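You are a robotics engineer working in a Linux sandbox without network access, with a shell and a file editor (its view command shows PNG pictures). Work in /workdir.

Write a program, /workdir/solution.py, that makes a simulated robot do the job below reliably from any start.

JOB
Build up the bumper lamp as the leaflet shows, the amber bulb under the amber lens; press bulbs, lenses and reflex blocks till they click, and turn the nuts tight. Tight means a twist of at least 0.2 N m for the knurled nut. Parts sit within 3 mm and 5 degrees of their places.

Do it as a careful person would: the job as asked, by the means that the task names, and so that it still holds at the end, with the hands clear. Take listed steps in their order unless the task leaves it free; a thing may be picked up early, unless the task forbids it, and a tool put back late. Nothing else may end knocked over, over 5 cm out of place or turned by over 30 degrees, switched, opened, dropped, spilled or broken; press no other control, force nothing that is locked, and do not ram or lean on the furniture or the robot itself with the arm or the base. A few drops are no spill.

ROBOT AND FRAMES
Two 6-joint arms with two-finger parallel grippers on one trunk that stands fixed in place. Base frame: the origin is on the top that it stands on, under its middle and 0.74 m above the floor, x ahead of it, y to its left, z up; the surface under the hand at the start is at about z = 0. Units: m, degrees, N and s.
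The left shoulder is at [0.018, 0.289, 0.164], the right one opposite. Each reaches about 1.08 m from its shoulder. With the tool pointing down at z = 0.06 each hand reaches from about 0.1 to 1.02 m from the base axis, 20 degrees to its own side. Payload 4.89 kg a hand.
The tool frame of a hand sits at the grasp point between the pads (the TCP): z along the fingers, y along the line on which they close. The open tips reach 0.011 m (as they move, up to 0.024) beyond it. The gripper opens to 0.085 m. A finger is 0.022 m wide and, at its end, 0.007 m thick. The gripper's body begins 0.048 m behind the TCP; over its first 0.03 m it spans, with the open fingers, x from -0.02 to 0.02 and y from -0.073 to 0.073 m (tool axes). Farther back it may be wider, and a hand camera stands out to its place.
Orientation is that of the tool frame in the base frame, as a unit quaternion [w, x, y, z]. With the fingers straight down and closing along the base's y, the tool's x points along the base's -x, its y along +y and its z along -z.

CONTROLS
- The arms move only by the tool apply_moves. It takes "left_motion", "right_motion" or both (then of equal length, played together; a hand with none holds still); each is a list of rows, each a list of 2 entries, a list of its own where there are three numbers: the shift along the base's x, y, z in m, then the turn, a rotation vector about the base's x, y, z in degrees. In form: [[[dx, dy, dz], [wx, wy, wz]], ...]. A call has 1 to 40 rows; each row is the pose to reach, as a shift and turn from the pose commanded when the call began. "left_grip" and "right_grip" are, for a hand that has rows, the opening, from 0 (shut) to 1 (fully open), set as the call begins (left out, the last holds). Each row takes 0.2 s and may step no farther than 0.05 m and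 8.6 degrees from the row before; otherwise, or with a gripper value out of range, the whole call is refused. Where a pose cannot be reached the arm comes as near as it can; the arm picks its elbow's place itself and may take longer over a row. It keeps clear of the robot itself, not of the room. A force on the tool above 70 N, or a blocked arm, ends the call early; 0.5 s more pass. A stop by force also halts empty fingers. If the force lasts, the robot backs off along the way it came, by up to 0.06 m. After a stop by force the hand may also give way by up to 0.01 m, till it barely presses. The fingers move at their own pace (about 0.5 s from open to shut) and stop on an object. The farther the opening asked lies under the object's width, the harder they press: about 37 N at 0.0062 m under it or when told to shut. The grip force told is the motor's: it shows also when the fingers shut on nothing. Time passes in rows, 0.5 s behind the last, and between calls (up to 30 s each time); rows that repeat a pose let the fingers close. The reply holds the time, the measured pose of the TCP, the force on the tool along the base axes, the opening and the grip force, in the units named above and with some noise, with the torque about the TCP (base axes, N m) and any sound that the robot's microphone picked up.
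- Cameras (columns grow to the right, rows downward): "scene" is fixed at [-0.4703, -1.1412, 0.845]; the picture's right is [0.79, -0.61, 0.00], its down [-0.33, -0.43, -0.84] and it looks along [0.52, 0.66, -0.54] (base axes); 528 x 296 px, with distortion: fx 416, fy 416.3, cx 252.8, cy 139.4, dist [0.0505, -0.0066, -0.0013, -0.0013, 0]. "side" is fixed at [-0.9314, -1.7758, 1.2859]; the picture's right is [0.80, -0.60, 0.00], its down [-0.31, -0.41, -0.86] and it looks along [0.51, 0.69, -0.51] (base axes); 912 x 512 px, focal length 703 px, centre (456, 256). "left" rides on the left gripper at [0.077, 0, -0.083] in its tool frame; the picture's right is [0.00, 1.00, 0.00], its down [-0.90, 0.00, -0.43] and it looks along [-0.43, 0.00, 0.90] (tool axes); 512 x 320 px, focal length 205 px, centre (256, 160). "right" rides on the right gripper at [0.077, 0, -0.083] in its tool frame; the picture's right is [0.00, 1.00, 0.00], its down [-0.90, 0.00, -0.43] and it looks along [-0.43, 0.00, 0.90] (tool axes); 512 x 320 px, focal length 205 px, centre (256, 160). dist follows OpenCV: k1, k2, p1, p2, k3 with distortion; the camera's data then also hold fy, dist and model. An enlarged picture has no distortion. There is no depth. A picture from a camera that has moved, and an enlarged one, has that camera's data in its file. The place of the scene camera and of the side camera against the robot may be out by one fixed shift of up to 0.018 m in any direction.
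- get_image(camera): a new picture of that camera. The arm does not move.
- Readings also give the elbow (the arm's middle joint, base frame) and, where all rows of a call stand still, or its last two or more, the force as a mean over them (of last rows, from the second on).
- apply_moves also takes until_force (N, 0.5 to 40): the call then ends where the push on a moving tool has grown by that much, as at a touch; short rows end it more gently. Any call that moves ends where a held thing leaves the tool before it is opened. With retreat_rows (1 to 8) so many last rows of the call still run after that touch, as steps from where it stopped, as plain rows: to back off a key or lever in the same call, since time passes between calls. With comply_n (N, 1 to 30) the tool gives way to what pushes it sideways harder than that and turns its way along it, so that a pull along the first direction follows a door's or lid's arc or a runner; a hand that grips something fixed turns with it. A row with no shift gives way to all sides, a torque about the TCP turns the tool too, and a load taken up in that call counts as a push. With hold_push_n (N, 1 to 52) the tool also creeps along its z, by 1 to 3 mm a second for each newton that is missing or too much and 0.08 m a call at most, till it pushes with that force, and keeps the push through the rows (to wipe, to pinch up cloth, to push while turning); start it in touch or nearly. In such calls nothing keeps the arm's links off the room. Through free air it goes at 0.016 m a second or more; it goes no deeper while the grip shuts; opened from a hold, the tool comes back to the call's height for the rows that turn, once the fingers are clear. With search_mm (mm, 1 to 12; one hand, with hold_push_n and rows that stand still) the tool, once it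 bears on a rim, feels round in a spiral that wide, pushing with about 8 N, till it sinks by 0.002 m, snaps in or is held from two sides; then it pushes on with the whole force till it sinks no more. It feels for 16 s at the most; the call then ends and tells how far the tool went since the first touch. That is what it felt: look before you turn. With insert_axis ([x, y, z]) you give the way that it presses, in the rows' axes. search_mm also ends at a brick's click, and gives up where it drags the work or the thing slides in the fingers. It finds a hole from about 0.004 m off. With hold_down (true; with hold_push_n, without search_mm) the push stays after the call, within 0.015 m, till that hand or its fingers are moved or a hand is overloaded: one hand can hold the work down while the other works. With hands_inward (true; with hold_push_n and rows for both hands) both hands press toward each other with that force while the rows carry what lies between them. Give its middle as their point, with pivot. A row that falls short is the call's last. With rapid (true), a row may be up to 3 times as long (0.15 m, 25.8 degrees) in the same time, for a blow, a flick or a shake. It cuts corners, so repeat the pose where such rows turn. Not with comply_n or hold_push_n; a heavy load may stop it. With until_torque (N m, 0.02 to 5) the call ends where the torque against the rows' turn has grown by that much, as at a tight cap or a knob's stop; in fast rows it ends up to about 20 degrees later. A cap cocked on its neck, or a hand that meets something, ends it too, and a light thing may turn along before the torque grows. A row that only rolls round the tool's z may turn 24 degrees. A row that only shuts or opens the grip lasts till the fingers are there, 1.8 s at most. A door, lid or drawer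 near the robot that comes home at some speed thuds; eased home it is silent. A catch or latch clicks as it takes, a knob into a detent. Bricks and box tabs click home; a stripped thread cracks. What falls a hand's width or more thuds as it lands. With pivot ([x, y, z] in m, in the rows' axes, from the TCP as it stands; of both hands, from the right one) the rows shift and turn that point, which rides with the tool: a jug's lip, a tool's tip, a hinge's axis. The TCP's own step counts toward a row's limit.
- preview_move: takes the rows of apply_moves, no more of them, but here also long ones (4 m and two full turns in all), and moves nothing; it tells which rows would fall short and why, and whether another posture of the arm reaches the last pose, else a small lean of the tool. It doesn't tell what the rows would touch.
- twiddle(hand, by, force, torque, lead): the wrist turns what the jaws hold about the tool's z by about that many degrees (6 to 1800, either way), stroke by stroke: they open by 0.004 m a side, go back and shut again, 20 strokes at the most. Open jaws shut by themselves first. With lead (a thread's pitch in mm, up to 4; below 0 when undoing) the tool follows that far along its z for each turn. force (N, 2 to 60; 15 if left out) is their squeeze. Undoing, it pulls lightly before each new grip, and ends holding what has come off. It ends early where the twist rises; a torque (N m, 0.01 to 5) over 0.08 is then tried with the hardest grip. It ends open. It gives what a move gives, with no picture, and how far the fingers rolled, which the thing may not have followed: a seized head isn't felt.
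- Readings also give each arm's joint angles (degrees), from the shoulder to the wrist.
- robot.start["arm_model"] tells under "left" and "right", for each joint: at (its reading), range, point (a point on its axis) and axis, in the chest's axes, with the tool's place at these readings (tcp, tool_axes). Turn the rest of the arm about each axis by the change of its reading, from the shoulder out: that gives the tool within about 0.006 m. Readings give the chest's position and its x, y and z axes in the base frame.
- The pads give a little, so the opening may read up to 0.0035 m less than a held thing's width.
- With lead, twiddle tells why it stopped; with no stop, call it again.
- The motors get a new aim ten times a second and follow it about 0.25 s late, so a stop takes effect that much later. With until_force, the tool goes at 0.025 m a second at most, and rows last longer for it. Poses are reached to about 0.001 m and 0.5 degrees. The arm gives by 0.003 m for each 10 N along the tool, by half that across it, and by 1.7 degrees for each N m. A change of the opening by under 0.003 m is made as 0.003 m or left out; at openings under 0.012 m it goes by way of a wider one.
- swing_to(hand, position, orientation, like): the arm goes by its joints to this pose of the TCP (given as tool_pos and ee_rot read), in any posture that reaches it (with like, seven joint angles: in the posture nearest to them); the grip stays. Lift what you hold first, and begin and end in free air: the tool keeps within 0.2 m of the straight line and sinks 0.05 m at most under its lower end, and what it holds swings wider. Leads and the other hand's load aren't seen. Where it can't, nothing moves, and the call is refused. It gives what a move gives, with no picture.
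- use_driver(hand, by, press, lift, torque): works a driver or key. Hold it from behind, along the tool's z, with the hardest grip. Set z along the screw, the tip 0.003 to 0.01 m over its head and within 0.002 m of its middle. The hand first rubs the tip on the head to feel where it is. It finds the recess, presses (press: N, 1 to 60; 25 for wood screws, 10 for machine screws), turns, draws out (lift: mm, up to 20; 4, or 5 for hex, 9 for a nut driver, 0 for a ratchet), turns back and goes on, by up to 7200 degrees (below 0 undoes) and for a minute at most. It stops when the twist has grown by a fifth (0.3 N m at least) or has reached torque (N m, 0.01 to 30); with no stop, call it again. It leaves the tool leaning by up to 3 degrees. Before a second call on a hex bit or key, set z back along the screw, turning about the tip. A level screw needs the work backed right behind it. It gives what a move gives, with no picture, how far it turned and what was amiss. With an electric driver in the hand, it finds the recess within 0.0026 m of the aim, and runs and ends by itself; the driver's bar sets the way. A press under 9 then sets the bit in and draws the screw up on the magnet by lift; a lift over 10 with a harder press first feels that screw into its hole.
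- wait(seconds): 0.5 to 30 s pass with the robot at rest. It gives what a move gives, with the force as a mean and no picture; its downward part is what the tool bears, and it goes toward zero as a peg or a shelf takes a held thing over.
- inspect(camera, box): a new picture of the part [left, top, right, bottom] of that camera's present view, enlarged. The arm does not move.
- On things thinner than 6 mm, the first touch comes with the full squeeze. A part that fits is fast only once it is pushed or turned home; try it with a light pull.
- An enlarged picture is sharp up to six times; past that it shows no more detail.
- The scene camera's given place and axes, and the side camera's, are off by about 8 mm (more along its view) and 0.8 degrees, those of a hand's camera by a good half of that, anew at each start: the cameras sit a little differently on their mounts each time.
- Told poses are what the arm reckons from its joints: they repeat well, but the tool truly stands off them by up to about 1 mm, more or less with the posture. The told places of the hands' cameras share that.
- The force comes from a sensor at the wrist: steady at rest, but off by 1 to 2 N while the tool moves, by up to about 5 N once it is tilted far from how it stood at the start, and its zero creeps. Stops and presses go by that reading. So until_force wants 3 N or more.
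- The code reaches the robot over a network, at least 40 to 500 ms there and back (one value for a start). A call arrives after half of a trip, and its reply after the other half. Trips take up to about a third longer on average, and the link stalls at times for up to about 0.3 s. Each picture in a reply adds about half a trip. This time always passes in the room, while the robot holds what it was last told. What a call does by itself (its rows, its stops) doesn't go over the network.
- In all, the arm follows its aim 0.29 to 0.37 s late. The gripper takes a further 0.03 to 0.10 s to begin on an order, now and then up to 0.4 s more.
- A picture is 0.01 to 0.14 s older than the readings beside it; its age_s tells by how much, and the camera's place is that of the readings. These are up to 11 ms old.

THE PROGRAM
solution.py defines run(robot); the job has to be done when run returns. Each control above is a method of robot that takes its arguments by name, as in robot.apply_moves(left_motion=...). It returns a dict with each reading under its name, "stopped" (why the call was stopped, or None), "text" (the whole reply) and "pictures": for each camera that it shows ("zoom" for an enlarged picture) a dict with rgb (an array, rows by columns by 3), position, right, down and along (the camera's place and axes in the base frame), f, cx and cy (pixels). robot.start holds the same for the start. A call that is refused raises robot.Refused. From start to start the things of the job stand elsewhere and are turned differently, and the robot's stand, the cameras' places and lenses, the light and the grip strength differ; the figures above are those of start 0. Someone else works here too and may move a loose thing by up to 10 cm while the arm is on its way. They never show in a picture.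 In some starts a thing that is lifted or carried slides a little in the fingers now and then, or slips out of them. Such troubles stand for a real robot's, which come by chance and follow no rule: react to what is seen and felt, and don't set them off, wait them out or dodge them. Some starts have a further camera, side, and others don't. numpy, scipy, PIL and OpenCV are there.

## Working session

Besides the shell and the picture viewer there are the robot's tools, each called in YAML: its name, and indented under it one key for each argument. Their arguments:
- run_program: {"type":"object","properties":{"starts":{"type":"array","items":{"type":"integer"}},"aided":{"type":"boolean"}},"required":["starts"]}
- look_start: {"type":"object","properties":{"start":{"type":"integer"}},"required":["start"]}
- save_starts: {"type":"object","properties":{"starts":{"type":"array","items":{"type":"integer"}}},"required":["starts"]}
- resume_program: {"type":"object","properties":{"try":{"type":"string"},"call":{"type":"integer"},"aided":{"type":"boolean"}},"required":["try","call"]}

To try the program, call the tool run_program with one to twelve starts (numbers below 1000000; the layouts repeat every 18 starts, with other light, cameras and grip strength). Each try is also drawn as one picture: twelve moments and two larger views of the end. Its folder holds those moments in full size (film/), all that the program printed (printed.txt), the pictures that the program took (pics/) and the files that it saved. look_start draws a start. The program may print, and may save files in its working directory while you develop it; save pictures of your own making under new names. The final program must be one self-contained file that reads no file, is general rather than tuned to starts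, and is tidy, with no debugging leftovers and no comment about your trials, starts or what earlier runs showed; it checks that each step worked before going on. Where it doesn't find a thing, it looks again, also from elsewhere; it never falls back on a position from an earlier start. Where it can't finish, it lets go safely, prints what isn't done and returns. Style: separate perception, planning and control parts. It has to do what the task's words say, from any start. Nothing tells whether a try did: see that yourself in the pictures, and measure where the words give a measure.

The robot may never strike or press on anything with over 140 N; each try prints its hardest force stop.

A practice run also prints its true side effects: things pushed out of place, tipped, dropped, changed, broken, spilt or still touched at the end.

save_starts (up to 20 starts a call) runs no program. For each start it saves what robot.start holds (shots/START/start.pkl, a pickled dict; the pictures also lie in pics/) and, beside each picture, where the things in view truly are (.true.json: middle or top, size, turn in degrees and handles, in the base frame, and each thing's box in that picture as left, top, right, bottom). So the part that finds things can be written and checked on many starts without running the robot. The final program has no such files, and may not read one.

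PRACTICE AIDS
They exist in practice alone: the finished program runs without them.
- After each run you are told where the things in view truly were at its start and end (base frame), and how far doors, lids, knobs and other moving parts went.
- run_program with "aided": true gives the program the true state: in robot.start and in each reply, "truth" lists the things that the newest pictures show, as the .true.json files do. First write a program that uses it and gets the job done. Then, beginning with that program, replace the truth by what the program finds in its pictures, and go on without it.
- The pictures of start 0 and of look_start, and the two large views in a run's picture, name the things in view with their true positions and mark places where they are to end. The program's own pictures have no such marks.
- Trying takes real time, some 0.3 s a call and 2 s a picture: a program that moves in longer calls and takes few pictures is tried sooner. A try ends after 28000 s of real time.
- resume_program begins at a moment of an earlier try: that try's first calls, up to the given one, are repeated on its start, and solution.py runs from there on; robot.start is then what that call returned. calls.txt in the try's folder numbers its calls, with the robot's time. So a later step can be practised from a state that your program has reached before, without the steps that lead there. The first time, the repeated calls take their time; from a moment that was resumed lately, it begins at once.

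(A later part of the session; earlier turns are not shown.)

run_program:
  starts: [1]
  aided: true

```text
start 1: the program ran to its end; ended at 2988 s after 1009 calls; force stops 0; side effects: none; picture: runs/021_start1/film.png
truly, at the start (base frame, m): chrome reflector middle [0.133, 0.24, 0.01], turned 3.0 degrees; chrome reflector middle [0.437, 0.401, 0.01], turned 136.0 degrees; chrome reflector middle [0.179, 0.464, 0.01], turned 152.0 degrees; lamp bezel middle [0.415, -0.031, 0.012], turned 81.0 degrees; amber bulb middle [0.376, 0.315, 0.01], turned 174.0 degrees; clear bulb middle [0.251, 0.583, 0.01], turned -114.0 degrees; clear bulb middle [0.376, 0.493, 0.01], turned 22.0 degrees; amber lamp lens middle [0.281, -0.327, 0.022], turned 22.0 degrees; red lamp lens middle [0.088, 0.119, 0.022], turned -172.0 degrees; white lamp lens middle [0.396, -0.271, 0.022], turned 116.0 degrees; red reflex block middle [0.296, -0.107, 0.013], turned 64.0 degrees; red reflex block middle [0.183, -0.121, 0.013], turned 49.0 degrees; knurled nut middle [0.192, -0.059, 0.008], turned -108.0 degrees; knurled nut middle [0.092, -0.215, 0.008], turned 31.0 degrees; leaflet middle [0.592, 0.077, 0.133], turned -88.0 degrees; spray can middle [0.665, 0.71, 0.1], turned -96.0 degrees
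truly, at the end (base frame, m): chrome reflector middle [0.25, 0.086, 0.034], turned -90.0 degrees; chrome reflector middle [0.25, 0.15, 0.034], turned 90.0 degrees; lamp bezel middle [0.25, 0.151, 0.036], turned 90.0 degrees; amber bulb middle [0.25, 0.214, 0.049], turned -89.0 degrees; clear bulb middle [0.25, 0.15, 0.049], turned -90.0 degrees; clear bulb middle [0.25, 0.086, 0.049], turned 90.0 degrees; amber lamp lens middle [0.25, 0.214, 0.051], turned 90.0 degrees; red lamp lens middle [0.25, 0.15, 0.051], turned 90.0 degrees; white lamp lens middle [0.25, 0.086, 0.051], turned -90.0 degrees; red reflex block middle [0.25, 0.259, 0.037], turned 91.0 degrees; red reflex block middle [0.25, 0.041, 0.037], turned 90.0 degrees; knurled nut middle [0.25, 0.0, 0.05], turned 73.0 degrees; knurled nut middle [0.25, 0.3, 0.049], turned 133.0 degrees
While fitting the reflector: let go on purpose.
While fitting the reflector: the reflector slipped out of the fingers.
While fitting the reflector: let go on purpose.
While fitting the reflector: the reflector slipped out of the fingers.
While fitting the reflector: let go on purpose.
While fitting the reflector: the reflector slipped out of the fingers.
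While fitting the clear bulb: let go on purpose.
While fitting the clear bulb: the clear bulb slipped out of the fingers.
While fitting the clear bulb: let go on purpose.
While fitting the clear bulb: the clear bulb slipped out of the fingers.
While fitting the amber bulb: let go on purpose.
While fitting the amber bulb: the amber bulb slipped out of the fingers.
While fitting the amber bulb: the amber bulb is not where it was.
While fitting the white lens: let go on purpose.
While fitting the white lens: the white lens slipped out of the fingers.
While fitting the red lens: let go on purpose.
While fitting the red lens: the red lens slipped out of the fingers.
While fitting the amber lens: let go on purpose.
While fitting the amber lens: the amber lens slipped out of the fingers.
While fitting the reflex block: let go on purpose.
While fitting the reflex block: the reflex block slipped out of the fingers.
While fitting the reflex block: let go on purpose.
While fitting the reflex block: the reflex block slipped out of the fingers.
While fitting the reflex block: the reflex block is not where it was.
While fitting the nut: let go on purpose.
While fitting the nut: the nut slipped out of the fingers.
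The lamp is built up.
```

```bash
cd /workdir; grep -E "=====|DROP|ADD|fallen|TROUBLE|changes|spot|leg|no free|twiddle|END" runs/021_start1/log.txt | sed -n '28,200p' | cut -c1-190
```

```text
 208 #83 ADD clear bulb [377.2 492.6 10.2 89.0 -44.4 74.7] [0.9669 0.2551 0.0003563] (clear bulb [1.223 -0.4212 0.1726] 22 90)
 214 #85 spot [0.248 0.584 0.012] (clear bulb 0.9455 0.8917 [251.4 582.8 10.2 -111.6 16.2 108.0])
 214 #85 ADD clear bulb [251.4 582.8 10.2 -111.6 16.2 108.0] [-0.9886 -0.1508 0.001193] (clear bulb [0.3969 -0.1686 0.1661] -114 90)
 214 #85 ===== reflector -64
 214 #85 leg reflector (right True 1.127 0.006 [0.0 0.0 21.7 180.0 0.0 0.0] [250.4 86.3 34.7 0.1 0.1 89.9])
 254 #97 DROP reflector [243.4 92.5 68.3 -0.1 0.1 90.0]
 255 #98 TROUBLE let go on purpose
 258 #100 TROUBLE the reflector slipped out of the fingers
 263 #103 spot [0.388 0.068 0.012] (reflector 0.2881 0.875 [395.1 66.6 10.2 -136.9 -116.8 -0.0])
 266 #104 spot [0.396 0.1 0.012] (reflector 0.3378 0.8292 [399.4 87.9 10.2 -127.3 -127.3 0.0])
 266 #104 fallen False
 284 #111 changes ([0.244 0.104 0.0427] [0.248 0.068 0.0427])
 287 #113 spot [0.244 0.104 0.0427] None
 291 #115 spot [0.244 0.104 0.0427] None
 298 #118 spot [0.244 0.104 0.0427] None
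 374 #118 fallen (reflector 0.699 0.9542 [243.9 89.3 45.0 10.4 -28.1 -102.3])
 374 #118 ADD reflector [243.9 89.3 45.0 10.4 -28.1 -102.3] [0.1321 0.4182 0.8987] (chrome reflector [-0.06712 0.3451 0.9759] 74 26)
 374 #118 leg reflector (left True 1.305 0.006 [0.0 0.0 20.8 127.3 127.3 -0.0] [250.4 86.3 34.7 0.1 0.1 89.9])
 424 #133 ===== reflector 0
 424 #133 leg reflector (left True 0.4002 0.006 [0.0 0.0 21.7 0.0 180.0 0.0] [250.5 150.3 34.7 0.1 0.1 89.9])
 440 #141 DROP reflector [247.2 148.3 67.4 0.4 0.0 89.7]
 441 #142 TROUBLE let go on purpose
 443 #144 TROUBLE the reflector slipped out of the fingers
 463 #153 changes ([0.232 0.16 0.0427])
 465 #154 spot [0.232 0.16 0.0427] None
 468 #156 spot [0.232 0.16 0.0427] None
 475 #159 spot [0.232 0.16 0.0427] None
 545 #159 fallen (reflector 0.5571 0.8958 [242.4 149.9 41.9 22.8 -24.0 -90.9])
 545 #159 ADD reflector [242.4 149.9 41.9 22.8 -24.0 -90.9] [-0.0002806 0.4945 0.8692] (chrome reflector [-0.5958 -1.14 -0.1467] 87 32)
 546 #159 leg reflector (right True 6.64 0.006 [-0.0 0.0 23.2 0.0 180.0 0.0] [250.5 150.3 34.7 -0.1 0.1 -90.1])
 598 #174 ===== reflector 64
 600 #174 leg reflector (right False 16.35 0.006 [-17.8 0.0 14.9 163.1 -0.0 76.1] [260.0 -200.0 10.2 0.0 0.0 -178.4])
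 602 #175 no free way for the right arm
 603 #175 leg reflector (right False 16.78 0.006 [-13.3 0.0 19.0 0.0 145.0 0.0] [260.0 -200.0 10.2 0.0 0.0 -178.4])
 605 #176 no free way for the right arm
 606 #176 leg reflector (right False 17.16 0.006 [-14.9 0.0 17.8 0.0 140.0 0.0] [260.0 -200.0 10.2 0.0 0.0 -118.4])
 608 #177 no free way for the right arm
 610 #177 leg reflector (left False 17.54 0.006 [-14.9 0.0 17.8 169.1 -0.0 61.6] [480.0 400.0 10.2 -0.0 0.0 -58.4])
 622 #180 no free way for the left arm
 624 #180 leg reflector (right False 17.74 0.006 [-19.0 0.0 13.3 159.7 -0.0 83.1] [260.0 -200.0 10.2 0.0 0.0 -178.4])
 630 #181 no free way for the right arm
 632 #181 leg reflector (left False 17.75 0.006 [-13.3 0.0 19.0 171.7 -0.0 54.1] [480.0 400.0 10.2 -0.0 0.0 31.6])
 634 #182 no free way for the left arm
 635 #182 leg reflector (left False 17.81 0.006 [-16.4 0.0 16.4 166.3 -0.0 68.9] [480.0 400.0 10.2 -0.0 0.0 -58.4])
 637 #183 no free way for the left arm
 638 #183 leg reflector (left False 17.89 0.006 [0.0 -15.9 13.4 -97.5 -97.5 -45.5] [480.0 400.0 10.2 0.0 0.0 -148.4])
 662 #197 leg reflector (left True 0.409 0.006 [0.0 0.0 21.7 0.0 180.0 0.0] [250.7 214.3 34.7 0.1 0.1 89.9])
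 684 #207 DROP reflector [257.1 206.7 68.3 0.1 0.0 86.6]
 685 #208 TROUBLE let go on purpose
 688 #210 TROUBLE the reflector slipped out of the fingers
 692 #213 spot [0.34 0.212 0.012] (reflector 0.8249 1 [337.2 209.8 11.1 110.0 136.9 7.5])
 692 #213 ADD reflector [337.2 209.8 11.1 110.0 136.9 7.5] [-0.004265 0.1133 -0.9936] (chrome reflector [0.1578 0.7635 -1.92] 101 179)
 714 #213 leg reflector (right False 25.73 0.006 [-16.4 0.0 -16.4 0.0 45.0 0.0] [260.0 -200.0 25.8 23.5 87.8 -23.5])
 777 #218 leg reflector (left False 24.48 0.006 [-17.8 0.0 -14.9 0.0 50.0 0.0] [480.0 400.0 25.8 90.7 52.4 -90.7])
 840 #235 leg reflector (left False 11.97 0.006 [-16.4 0.0 16.4 0.0 135.0 0.0] [480.0 400.0 10.2 0.0 0.0 -60.0])
 869 #248 leg reflector (left True 0.409 0.006 [0.0 0.0 21.7 180.0 0.0 0.0] [250.7 214.3 34.7 0.1 0.1 89.9])
 905 #264 ===== clear bulb -64
 905 #264 leg clear bulb (left True 4.185 0.006 [17.4 4.6 19.7 152.6 19.8 -79.4] [250.4 86.3 50.9 -0.1 0.1 -90.1])
 928 #273 DROP clear bulb [251.7 104.9 80.9 -5.9 1.7 -92.3]
 930 #274 TROUBLE let go on purpose
 931 #276 TROUBLE the clear bulb slipped out of the fingers
 936 #279 spot [0.388 0.076 0.012] None
 952 #286 changes ([0.252 0.076 0.057] [0.184 0.244 0.012])
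 953 #287 spot [0.252 0.076 0.057] None
 955 #289 spot [0.252 0.076 0.057] None
 958 #291 spot [0.252 0.076 0.057] None
 985 #291 fallen (clear bulb 0.6801 0.9 [251.4 83.6 47.9 66.9 -69.5 84.6])
 985 #291 ADD clear bulb [251.4 83.6 47.9 66.9 -69.5 84.6] [0.9819 -0.169 0.08518] (clear bulb [0.4041 -1.395 0.947] -11 86)
 987 #291 leg clear bulb (left True 16.15 0.006 [17.3 -3.0 21.2 -158.9 13.6 74.1] [250.4 86.3 50.9 -0.1 0.1 -90.1])
1146 #337 ===== clear bulb 0
1147 #337 leg clear bulb (left False 13.99 0.006 [-18.2 -2.8 0.2 -99.1 -7.5 -141.5] [440.0 420.0 10.0 -95.3 41.0 88.0])
1174 #350 leg clear bulb (left True 3.396 0.006 [-15.7 -2.4 23.8 -10.6 139.7 3.9] [250.6 150.3 50.9 0.1 0.1 89.9])
1196 #359 DROP clear bulb [245.9 132.5 120.3 0.2 0.3 89.9]
1197 #360 TROUBLE let go on purpose
1199 #362 TROUBLE the clear bulb slipped out of the fingers
1220 #371 changes ([0.244 0.196 0.05696])
1222 #372 spot [0.244 0.196 0.05696] None
1225 #374 spot [0.244 0.196 0.05696] None
1231 #377 spot [0.244 0.196 0.05696] None
1264 #377 fallen (clear bulb 0.6086 0.9028 [239.2 193.7 53.1 52.3 121.7 76.7])
1264 #377 ADD clear bulb [239.2 193.7 53.1 52.3 121.7 76.7] [-0.03581 0.9083 -0.4167] (clear bulb [0.2238 -1.312 0.06976] 132 115)
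1265 #377 leg clear bulb (left False 15.04 0.006 [-0.7 18.0 -4.7 43.9 -42.3 84.4] [460.0 380.0 10.0 85.0 -36.5 -39.8])
1327 #395 leg clear bulb (left True 3.435 0.006 [-0.6 15.8 23.8 101.8 105.9 -37.0] [250.6 150.3 50.9 -0.1 0.1 -90.1])
1379 #416 ===== amber bulb 64
1380 #416 leg amber bulb (left True 3.396 0.006 [14.2 3.9 25.0 166.0 22.1 -52.3] [250.7 214.3 50.9 -0.1 0.1 -90.1])
1403 #425 DROP amber bulb [241.4 212.9 80.1 -0.3 0.2 -89.9]
1404 #426 TROUBLE let go on purpose
1407 #428 TROUBLE the amber bulb slipped out of the fingers
1423 #437 changes ([0.06 0.288 0.012])
1427 #439 spot [0.06 0.288 0.012] (amber bulb 0.5861 0.9042 [51.1 287.1 10.0 90.6 58.7 98.2])
1433 #441 spot [0.05113 0.2871 0.01003] (amber bulb 0.6494 0.925 [49.8 288.1 9.8 87.2 59.8 93.1])
1433 #441 ADD amber bulb [49.8 288.1 9.8 87.2 59.8 93.1] [0.4584 0.8887 -0.0001664] (amber bulb [-0.2306 0.08597 -0.1543] -87 96)
1439 #441 leg amber bulb (right False 25.69 0.006 [0.8 18.2 0.0 -7.9 -123.5 123.5] [260.0 -200.0 10.0 75.2 87.8 112.5])
1470 #454 leg amber bulb (right True 3.828 0.006 [7.3 14.1 23.8 130.1 79.3 -47.3] [250.7 214.3 50.9 -0.1 0.1 -90.1])
1475 #456 leg amber bulb (left True 3.878 0.006 [3.6 -15.5 23.8 -117.0 93.0 42.6] [250.7 214.3 50.9 0.1 0.1 89.9])
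1509 #466 no free way for the left arm
1511 #466 leg amber bulb None
1518 #469 leg amber bulb (right True 3.047 0.006 [-7.4 -14.0 23.8 -74.2 122.8 27.0] [250.7 214.3 50.9 0.1 0.1 89.9])
1538 #475 TROUBLE the amber bulb is not where it was
1544 #478 spot [0.256 -0.184 0.012] (amber bulb 0.5866 0.9083 [257.1 -186.5 9.9 15.9 106.2 97.0])
1550 #480 spot [0.2571 -0.1865 0.009905] (amber bulb 0.6661 0.9167 [256.3 -186.4 9.9 -91.8 12.3 -40.2])
1550 #480 ADD amber bulb [256.3 -186.4 9.9 -91.8 12.3 -40.2] [0.3104 -0.9506 -0.001563] (amber bulb [0.2636 -0.3881 -0.1236] 148 90)
1550 #480 leg amber bulb (right True 3.922 0.006 [4.9 -15.1 23.8 -121.8 88.3 44.3] [250.7 214.3 50.9 0.1 0.1 89.9])
1591 #500 ===== white lens -64
1597 #502 leg white lens (right False 11.71 0.006 [0.0 14.6 12.2 97.5 97.5 -45.5] [260.0 -200.0 26.7 -0.0 -0.0 -120.0])
1631 #516 leg white lens (right True 0.5768 0.006 [-0.0 0.0 22.2 0.0 180.0 0.0] [250.4 86.3 51.1 -0.1 0.1 -90.1])
1650 #525 DROP white lens [274.6 7.8 123.0 -0.1 0.4 -97.5]
1651 #526 TROUBLE let go on purpose
1654 #528 TROUBLE the white lens slipped out of the fingers
1660 #532 spot [0.356 -0.056 0.012] (white lens 0.5138 1 [349.2 -65.1 26.5 -0.1 0.1 80.0])
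1665 #534 spot [0.3492 -0.06507 0.02655] (white lens 0.8566 1 [347.4 -64.0 27.8 -0.6 -0.2 80.0])
1665 #534 ADD white lens [347.4 -64.0 27.8 -0.6 -0.2 80.0] [-0.002724 -0.009476 1] (white lamp lens [-0.6407 -0.04292 0.7869] 80 180)
1674 #536 leg white lens (right False 22.92 0.006 [0.0 -13.4 -13.4 -35.2 35.2 84.9] [260.0 -200.0 21.6 -80.9 -46.7 46.7])
1706 #550 leg white lens (right False 11.52 0.006 [0.0 -14.6 12.2 -97.5 97.5 45.5] [260.0 -200.0 26.8 0.0 0.0 60.0])
1733 #563 leg white lens (right True 0.5768 0.006 [-0.0 0.0 22.2 180.0 -0.0 0.0] [250.4 86.3 51.1 0.1 0.1 89.9])
1833 #594 ===== red lens 0
1844 #599 leg red lens (right False 13.82 0.006 [0.0 14.6 12.2 97.5 97.5 -45.5] [260.0 -200.0 26.7 -0.0 -0.0 -120.0])
1873 #614 leg red lens (right True 0.6802 0.006 [-0.0 0.0 22.2 0.0 180.0 0.0] [250.6 150.3 51.1 -0.1 0.1 -90.1])
1887 #623 DROP red lens [284.5 48.0 130.0 0.0 0.4 -98.1]
1889 #624 TROUBLE let go on purpose
1891 #626 TROUBLE the red lens slipped out of the fingers
1895 #629 spot [0.388 0.068 0.012] None
1913 #638 changes ([0.412 0.192 0.012] [0.46 0.076 0.02466] [0.408 0.052 0.02305] [0.448 0.02 0.02466] [0.396 -0.028 0.012])
1916 #639 spot [0.412 0.192 0.012] (red lens 0.7597 1 [412.9 194.5 30.4 -57.5 76.5 58.0])
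1916 #639 ADD red lens [412.9 194.5 30.4 -57.5 76.5 58.0] [-1 0.009124 -0.003681] (red lamp lens [0.8797 0.5448 0.4034] 75 90)
1949 #648 leg red lens (right False 12.56 0.006 [15.7 0.0 15.7 166.3 0.0 -68.9] [260.0 -200.0 26.8 0.0 0.0 -30.0])
1990 #663 leg red lens (right True 0.6802 0.006 [-0.0 0.0 22.2 180.0 -0.0 0.0] [250.6 150.3 51.1 0.1 0.1 89.9])
2031 #684 ===== amber lens 64
2036 #686 leg amber lens (right False 11.95 0.006 [0.0 12.2 14.6 104.1 104.1 -37.9] [340.0 -300.0 26.8 -0.0 -0.0 -150.0])
2070 #701 leg amber lens (right True 0.8023 0.006 [-0.0 0.0 22.2 0.0 180.0 0.0] [250.7 214.3 51.1 -0.1 0.1 -90.1])
2091 #710 DROP amber lens [260.2 199.7 121.0 -0.1 0.0 -91.8]
2092 #711 TROUBLE let go on purpose
2095 #713 TROUBLE the amber lens slipped out of the fingers
2118 #724 changes ([0.24 0.272 0.0427] [0.468 0.104 0.012] [0.408 0.048 0.02305])
2120 #725 spot [0.24 0.272 0.0427] None
2137 #730 spot [0.24 0.272 0.0427] None
2141 #732 spot [0.24 0.272 0.0427] None
2187 #732 fallen (amber lens 0.6562 0.9431 [241.2 266.2 64.6 6.0 38.1 157.9])
2187 #732 ADD amber lens [241.2 266.2 64.6 6.0 38.1 157.9] [-0.0003964 0.4562 0.8899] (amber lamp lens [0.2211 -0.8319 0.6225] 162 27)
2207 #734 leg amber lens (right False 10.54 0.006 [0.0 0.0 19.0 127.3 127.3 -0.0] [260.0 -220.0 26.8 -0.0 0.0 161.9])
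2234 #747 leg amber lens (right True 0.7855 0.006 [-0.0 0.0 22.2 180.0 -0.0 0.0] [250.7 214.3 51.1 0.1 0.1 89.9])
2278 #767 ===== reflex block -109
2281 #769 leg reflex block (right True 1.12 0.006 [-5.0 0.0 23.2 0.0 180.0 0.0] [250.3 41.3 37.4 0.1 0.1 89.9])
2294 #777 DROP reflex block [245.5 34.8 104.3 0.1 0.1 89.9]
2295 #778 TROUBLE let go on purpose
2298 #780 TROUBLE the reflex block slipped out of the fingers
2302 #783 spot [0.148 0.02 0.012] (reflex block 0.5079 1 [149.3 18.6 13.0 -0.0 -0.0 36.0])
2305 #785 spot [0.1493 0.01859 0.01298] (reflex block 0.9669 0.9208 [148.5 19.8 13.0 0.0 -0.2 36.2])
2305 #785 ADD reflex block [148.5 19.8 13.0 0.0 -0.2 36.2] [0.00263 -0.0004105 1] (knurled nut [-43.52 78.75 4.976] -108 0)
2317 #789 leg reflex block (right True 1.048 0.006 [-5.0 0.0 23.2 0.0 180.0 0.0] [250.3 41.3 37.4 0.1 0.1 89.9])
2349 #810 ===== reflex block 109
2360 #810 leg reflex block (right False 24.27 0.006 [0.0 -17.1 -17.1 -35.2 35.2 84.9] [260.0 -160.0 21.6 -52.4 90.7 -90.7])
2397 #823 leg reflex block (right False 12.49 0.006 [0.0 -15.6 18.6 -104.1 104.1 37.9] [260.0 -160.0 13.0 0.0 0.0 30.0])
2426 #836 leg reflex block (right True 1.443 0.006 [-5.0 0.0 23.2 0.0 180.0 0.0] [250.8 259.3 37.3 -0.1 0.1 -90.1])
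2442 #844 DROP reflex block [257.2 241.5 107.7 0.0 0.1 -86.1]
2444 #845 TROUBLE let go on purpose
2446 #847 TROUBLE the reflex block slipped out of the fingers
2467 #858 changes ([0.236 0.284 0.0427] [0.46 0.076 0.02466] [0.464 0.1 0.02466] [0.204 -0.092 0.012] [0.412 0.06 0.012] [0.256 0.016 0.0427] [0.392 -0.036 0.03586] [0.308 -0.076 0.012])
2482 #863 spot [0.236 0.284 0.0427] None
2486 #865 spot [0.236 0.284 0.0427] None
2489 #867 spot [0.236 0.284 0.0427] None
2520 #867 fallen (reflex block 0.5101 0.8333 [240.8 273.0 43.2 3.8 6.2 -96.4])
2520 #867 ADD reflex block [240.8 273.0 43.2 3.8 6.2 -96.4] [-0.1085 -0.03241 0.9936] (red reflex block [-0.1653 3.996e-05 2.236] -52 90)
2546 #870 TROUBLE the reflex block is not where it was
2568 #882 changes ([0.236 0.28 0.0427] [0.46 0.072 0.02466] [0.408 0.052 0.02305] [0.204 -0.092 0.012] [0.26 0.016 0.0427] [0.448 0.02 0.02466] [0.308 -0.076 0.012])
2584 #887 spot [0.236 0.28 0.0427] None
2588 #889 spot [0.236 0.28 0.0427] None
2592 #891 spot [0.236 0.28 0.0427] None
2621 #891 fallen (reflex block 0.558 0.6847 [240.1 271.9 40.2 -76.6 -66.4 -70.7])
2621 #891 ADD reflex block [240.1 271.9 40.2 -76.6 -66.4 -70.7] [0.9982 -0.03904 -0.04502] (red reflex block [-0.9451 -1.15 -0.8403] -52 90)
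2644 #894 leg reflex block (right False 16.48 0.006 [18.2 0.0 12.7 -0.0 -125.0 -0.0] [260.0 -160.0 13.0 0.0 0.0 -60.0])
2671 #907 leg reflex block (right True 1.446 0.006 [5.0 0.0 23.2 180.0 0.0 0.0] [250.8 259.3 37.3 0.1 0.1 89.9])
2731 #932 ===== bezel 0
```

View /workdir/runs/021_start1/film.png

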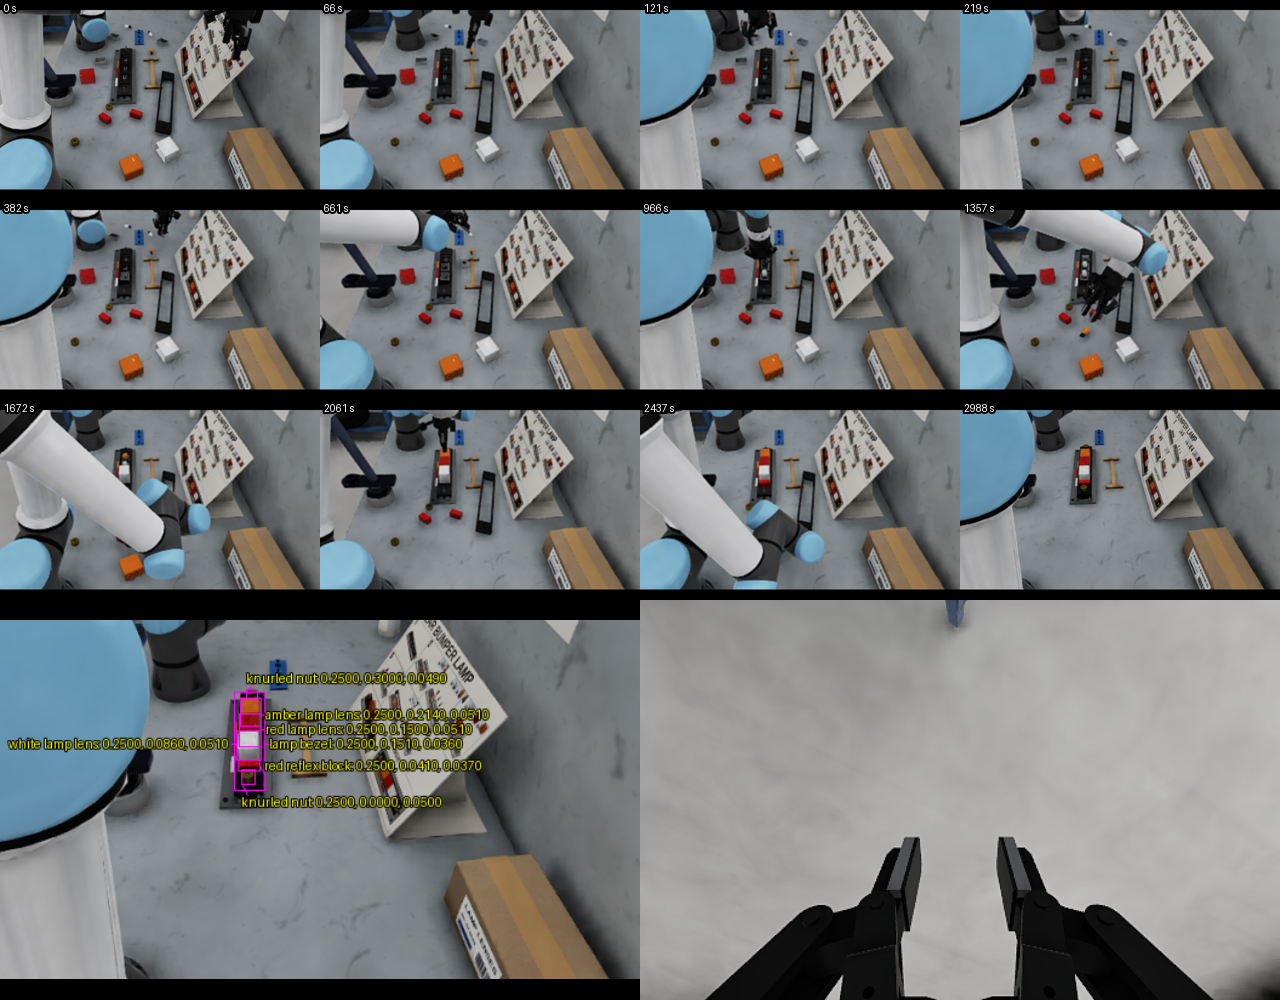

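```bash
cd /workdir && ls && wc -l src/*.py exp/*.py && cat build.py && cat exp/common.py
```

```text
build.py
exp
lib.py
pics
runs
shots
solution.py
src
src_020
start0
tmp
   162 src/00_head.py
   239 src/10_shape.py
   159 src/20_picture.py
   141 src/25_edges.py
   322 src/30_find.py
   127 src/40_kin.py
   119 src/45_space.py
    61 src/50_world.py
   253 src/55_grasp.py
   139 src/60_control.py
    85 src/65_rig.py
   234 src/70_scout.py
   239 src/80_work.py
    71 src/90_job.py
    32 exp/close.py
    74 exp/common.py
    21 exp/drop.py
    10 exp/explore.py
    10 exp/full.py
    47 exp/m.py
    60 exp/m1.py
    40 exp/m2.py
    18 exp/m3.py
    18 exp/m4.py
    24 exp/selfcol.py
    20 exp/survey.py
    17 exp/views.py
  2742 total
import sys,glob
# usage: build.py [extra files...]   (extra files are appended; they may redefine run)
src=sorted(glob.glob('/workdir/src/*.py'))
txt=''.join(open(f).read() for f in src)
open('/workdir/lib.py','w').write(txt)
if len(sys.argv)>1 and sys.argv[1]=='lib': sys.exit()
for f in sys.argv[1:]: txt+='\n\n'+open(f).read()
open('/workdir/solution.py','w').write(txt)
compile(txt,'solution.py','exec')
import pickle, time, os
KEPT=[]
T0=time.time()
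def dump(obj,name):
    pickle.dump(obj,open(name,'wb'))
def pd(p):
    d=dict(p.__dict__)
    return {k:d[k] for k in('rgb','told','pose','f','centre','hand','tool','opening','rods','size')}
def keep(name,pictures,**extra):
    for p in pictures: KEPT.append(dict(pd(p),name=name,call=CALLS[0],truth=TRUTH[0],**extra))
LOG=open('log.txt','w'); REPLIES=open('replies.txt','w')
CALLS=[0]; TRUTH=[None]
def _fmt(x):
    if isinstance(x,np.ndarray):
        if x.shape==(4,4): x=to_step(x)
        if x.shape==(6,): return '['+' '.join('%.1f'%v for v in x*[1e3,1e3,1e3,1,1,1])+']'
        return '['+' '.join('%.4g'%v for v in x.ravel())+']'
    if isinstance(x,(tuple,list)): return '('+' '.join(_fmt(v) for v in x)+')'
    if isinstance(x,(float,np.floating)): return '%.4g'%x
    return str(x)
def note(*a):
    LOG.write('%4.0f #%d '%(time.time()-T0,CALLS[0])+' '.join(_fmt(x) for x in a)+'\n'); LOG.flush()
class Spy:
    def __init__(self,robot,start=None):
        self._r=robot; self.start=start or robot.start; self.Refused=robot.Refused; self.last=None
    def __getattr__(self,name):
        f=getattr(self._r,name)
        def g(**k):
            CALLS[0]+=1
            REPLIES.write('#%d %s %s\n'%(CALLS[0],name,{a:(len(b) if a.endswith('motion') else b) for a,b in k.items()}))
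            r=f(**k)
            if r.get('truth'): TRUTH[0]=r['truth']
            if name not in('inspect','get_image'): REPLIES.write('   '+r['text'].replace('\n',' | ')+'\n')
            REPLIES.flush(); return r
        return g
KINDS={k.name:k for k in list(KIT)+[BEZEL,HOUSING,LEAFLET]+list(PROPS)}
def save_state(rig,tag=None):
    st=rig.robot.start
    dump(dict(call=CALLS[0],things=[dict(t.__dict__,kind=t.kind.name) for t in rig.world.things],
      arms=[{k:getattr(a,k) for k in('camera_fix','housing','aim','grip')} for a in rig.arms],
      colours=rig.world.bay_colours,readings={k:v for k,v in rig.readings.items() if k not in('pictures','truth')},
      start={'arm_model':st['arm_model'],'chest position':st['chest position'],'pictures':{h:{'f':st['pictures'][h]['f']} for h in HANDS}}),'state_%d.pkl'%CALLS[0])
    note('STATE',tag)
def load_state(robot,path):
    s=pickle.load(open(path,'rb')); CALLS[0]=s['call']
    start={**s['readings'],**{k:v for k,v in robot.start.items() if k!='pictures'},**s['start']}
    world=World(); world.unexplored=[]; world.bay_colours=s.get('colours',['white','red','amber'])
    world.things=[Thing(**dict(t,kind=KINDS[t['kind']])) for t in s['things']]; world.housing=world.things[0]
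    rig=Rig(Spy(robot,start),world)
    for a,d in zip(rig.arms,s['arms']): a.__dict__.update(d)
    return rig
_run,_fill,_begin=run,Job.fill,Job.begin
def _fill2(self,seat):
    note('=====',seat.kind.name,seat.x); _fill(self,seat); save_state(self.rig)
def _begin2(self):
    _begin(self); save_state(self.rig)
Job.fill,Job.begin=_fill2,_begin2
def carry_on(rig):
    job=Job(rig); w=rig.world
    for seat in seats_in_order(w.bay_colours)[sum(t.fitted for t in w.things):]: job.fill(seat)
    job.finish()
def run(robot):
    try: _run(Spy(robot)); note('END')
    finally: dump(KEPT,'kept.pkl')
def true_near(at):
    tr=TRUTH[0]
    if not tr: return None
    ts=tr['things'] if isinstance(tr,dict) else tr
    t=min(ts,key=lambda t:np.linalg.norm(np.array(t['centre'])-at))
    return t['name'],(at-t['centre'])*1000,t.get('yaw'),t.get('tilt')
_add=World.add
def _add2(self,thing):
    note('ADD',thing.kind.name,thing.pose,thing.pose[2,:3],true_near(thing.at)); _add(self,thing)
World.add=_add2
```

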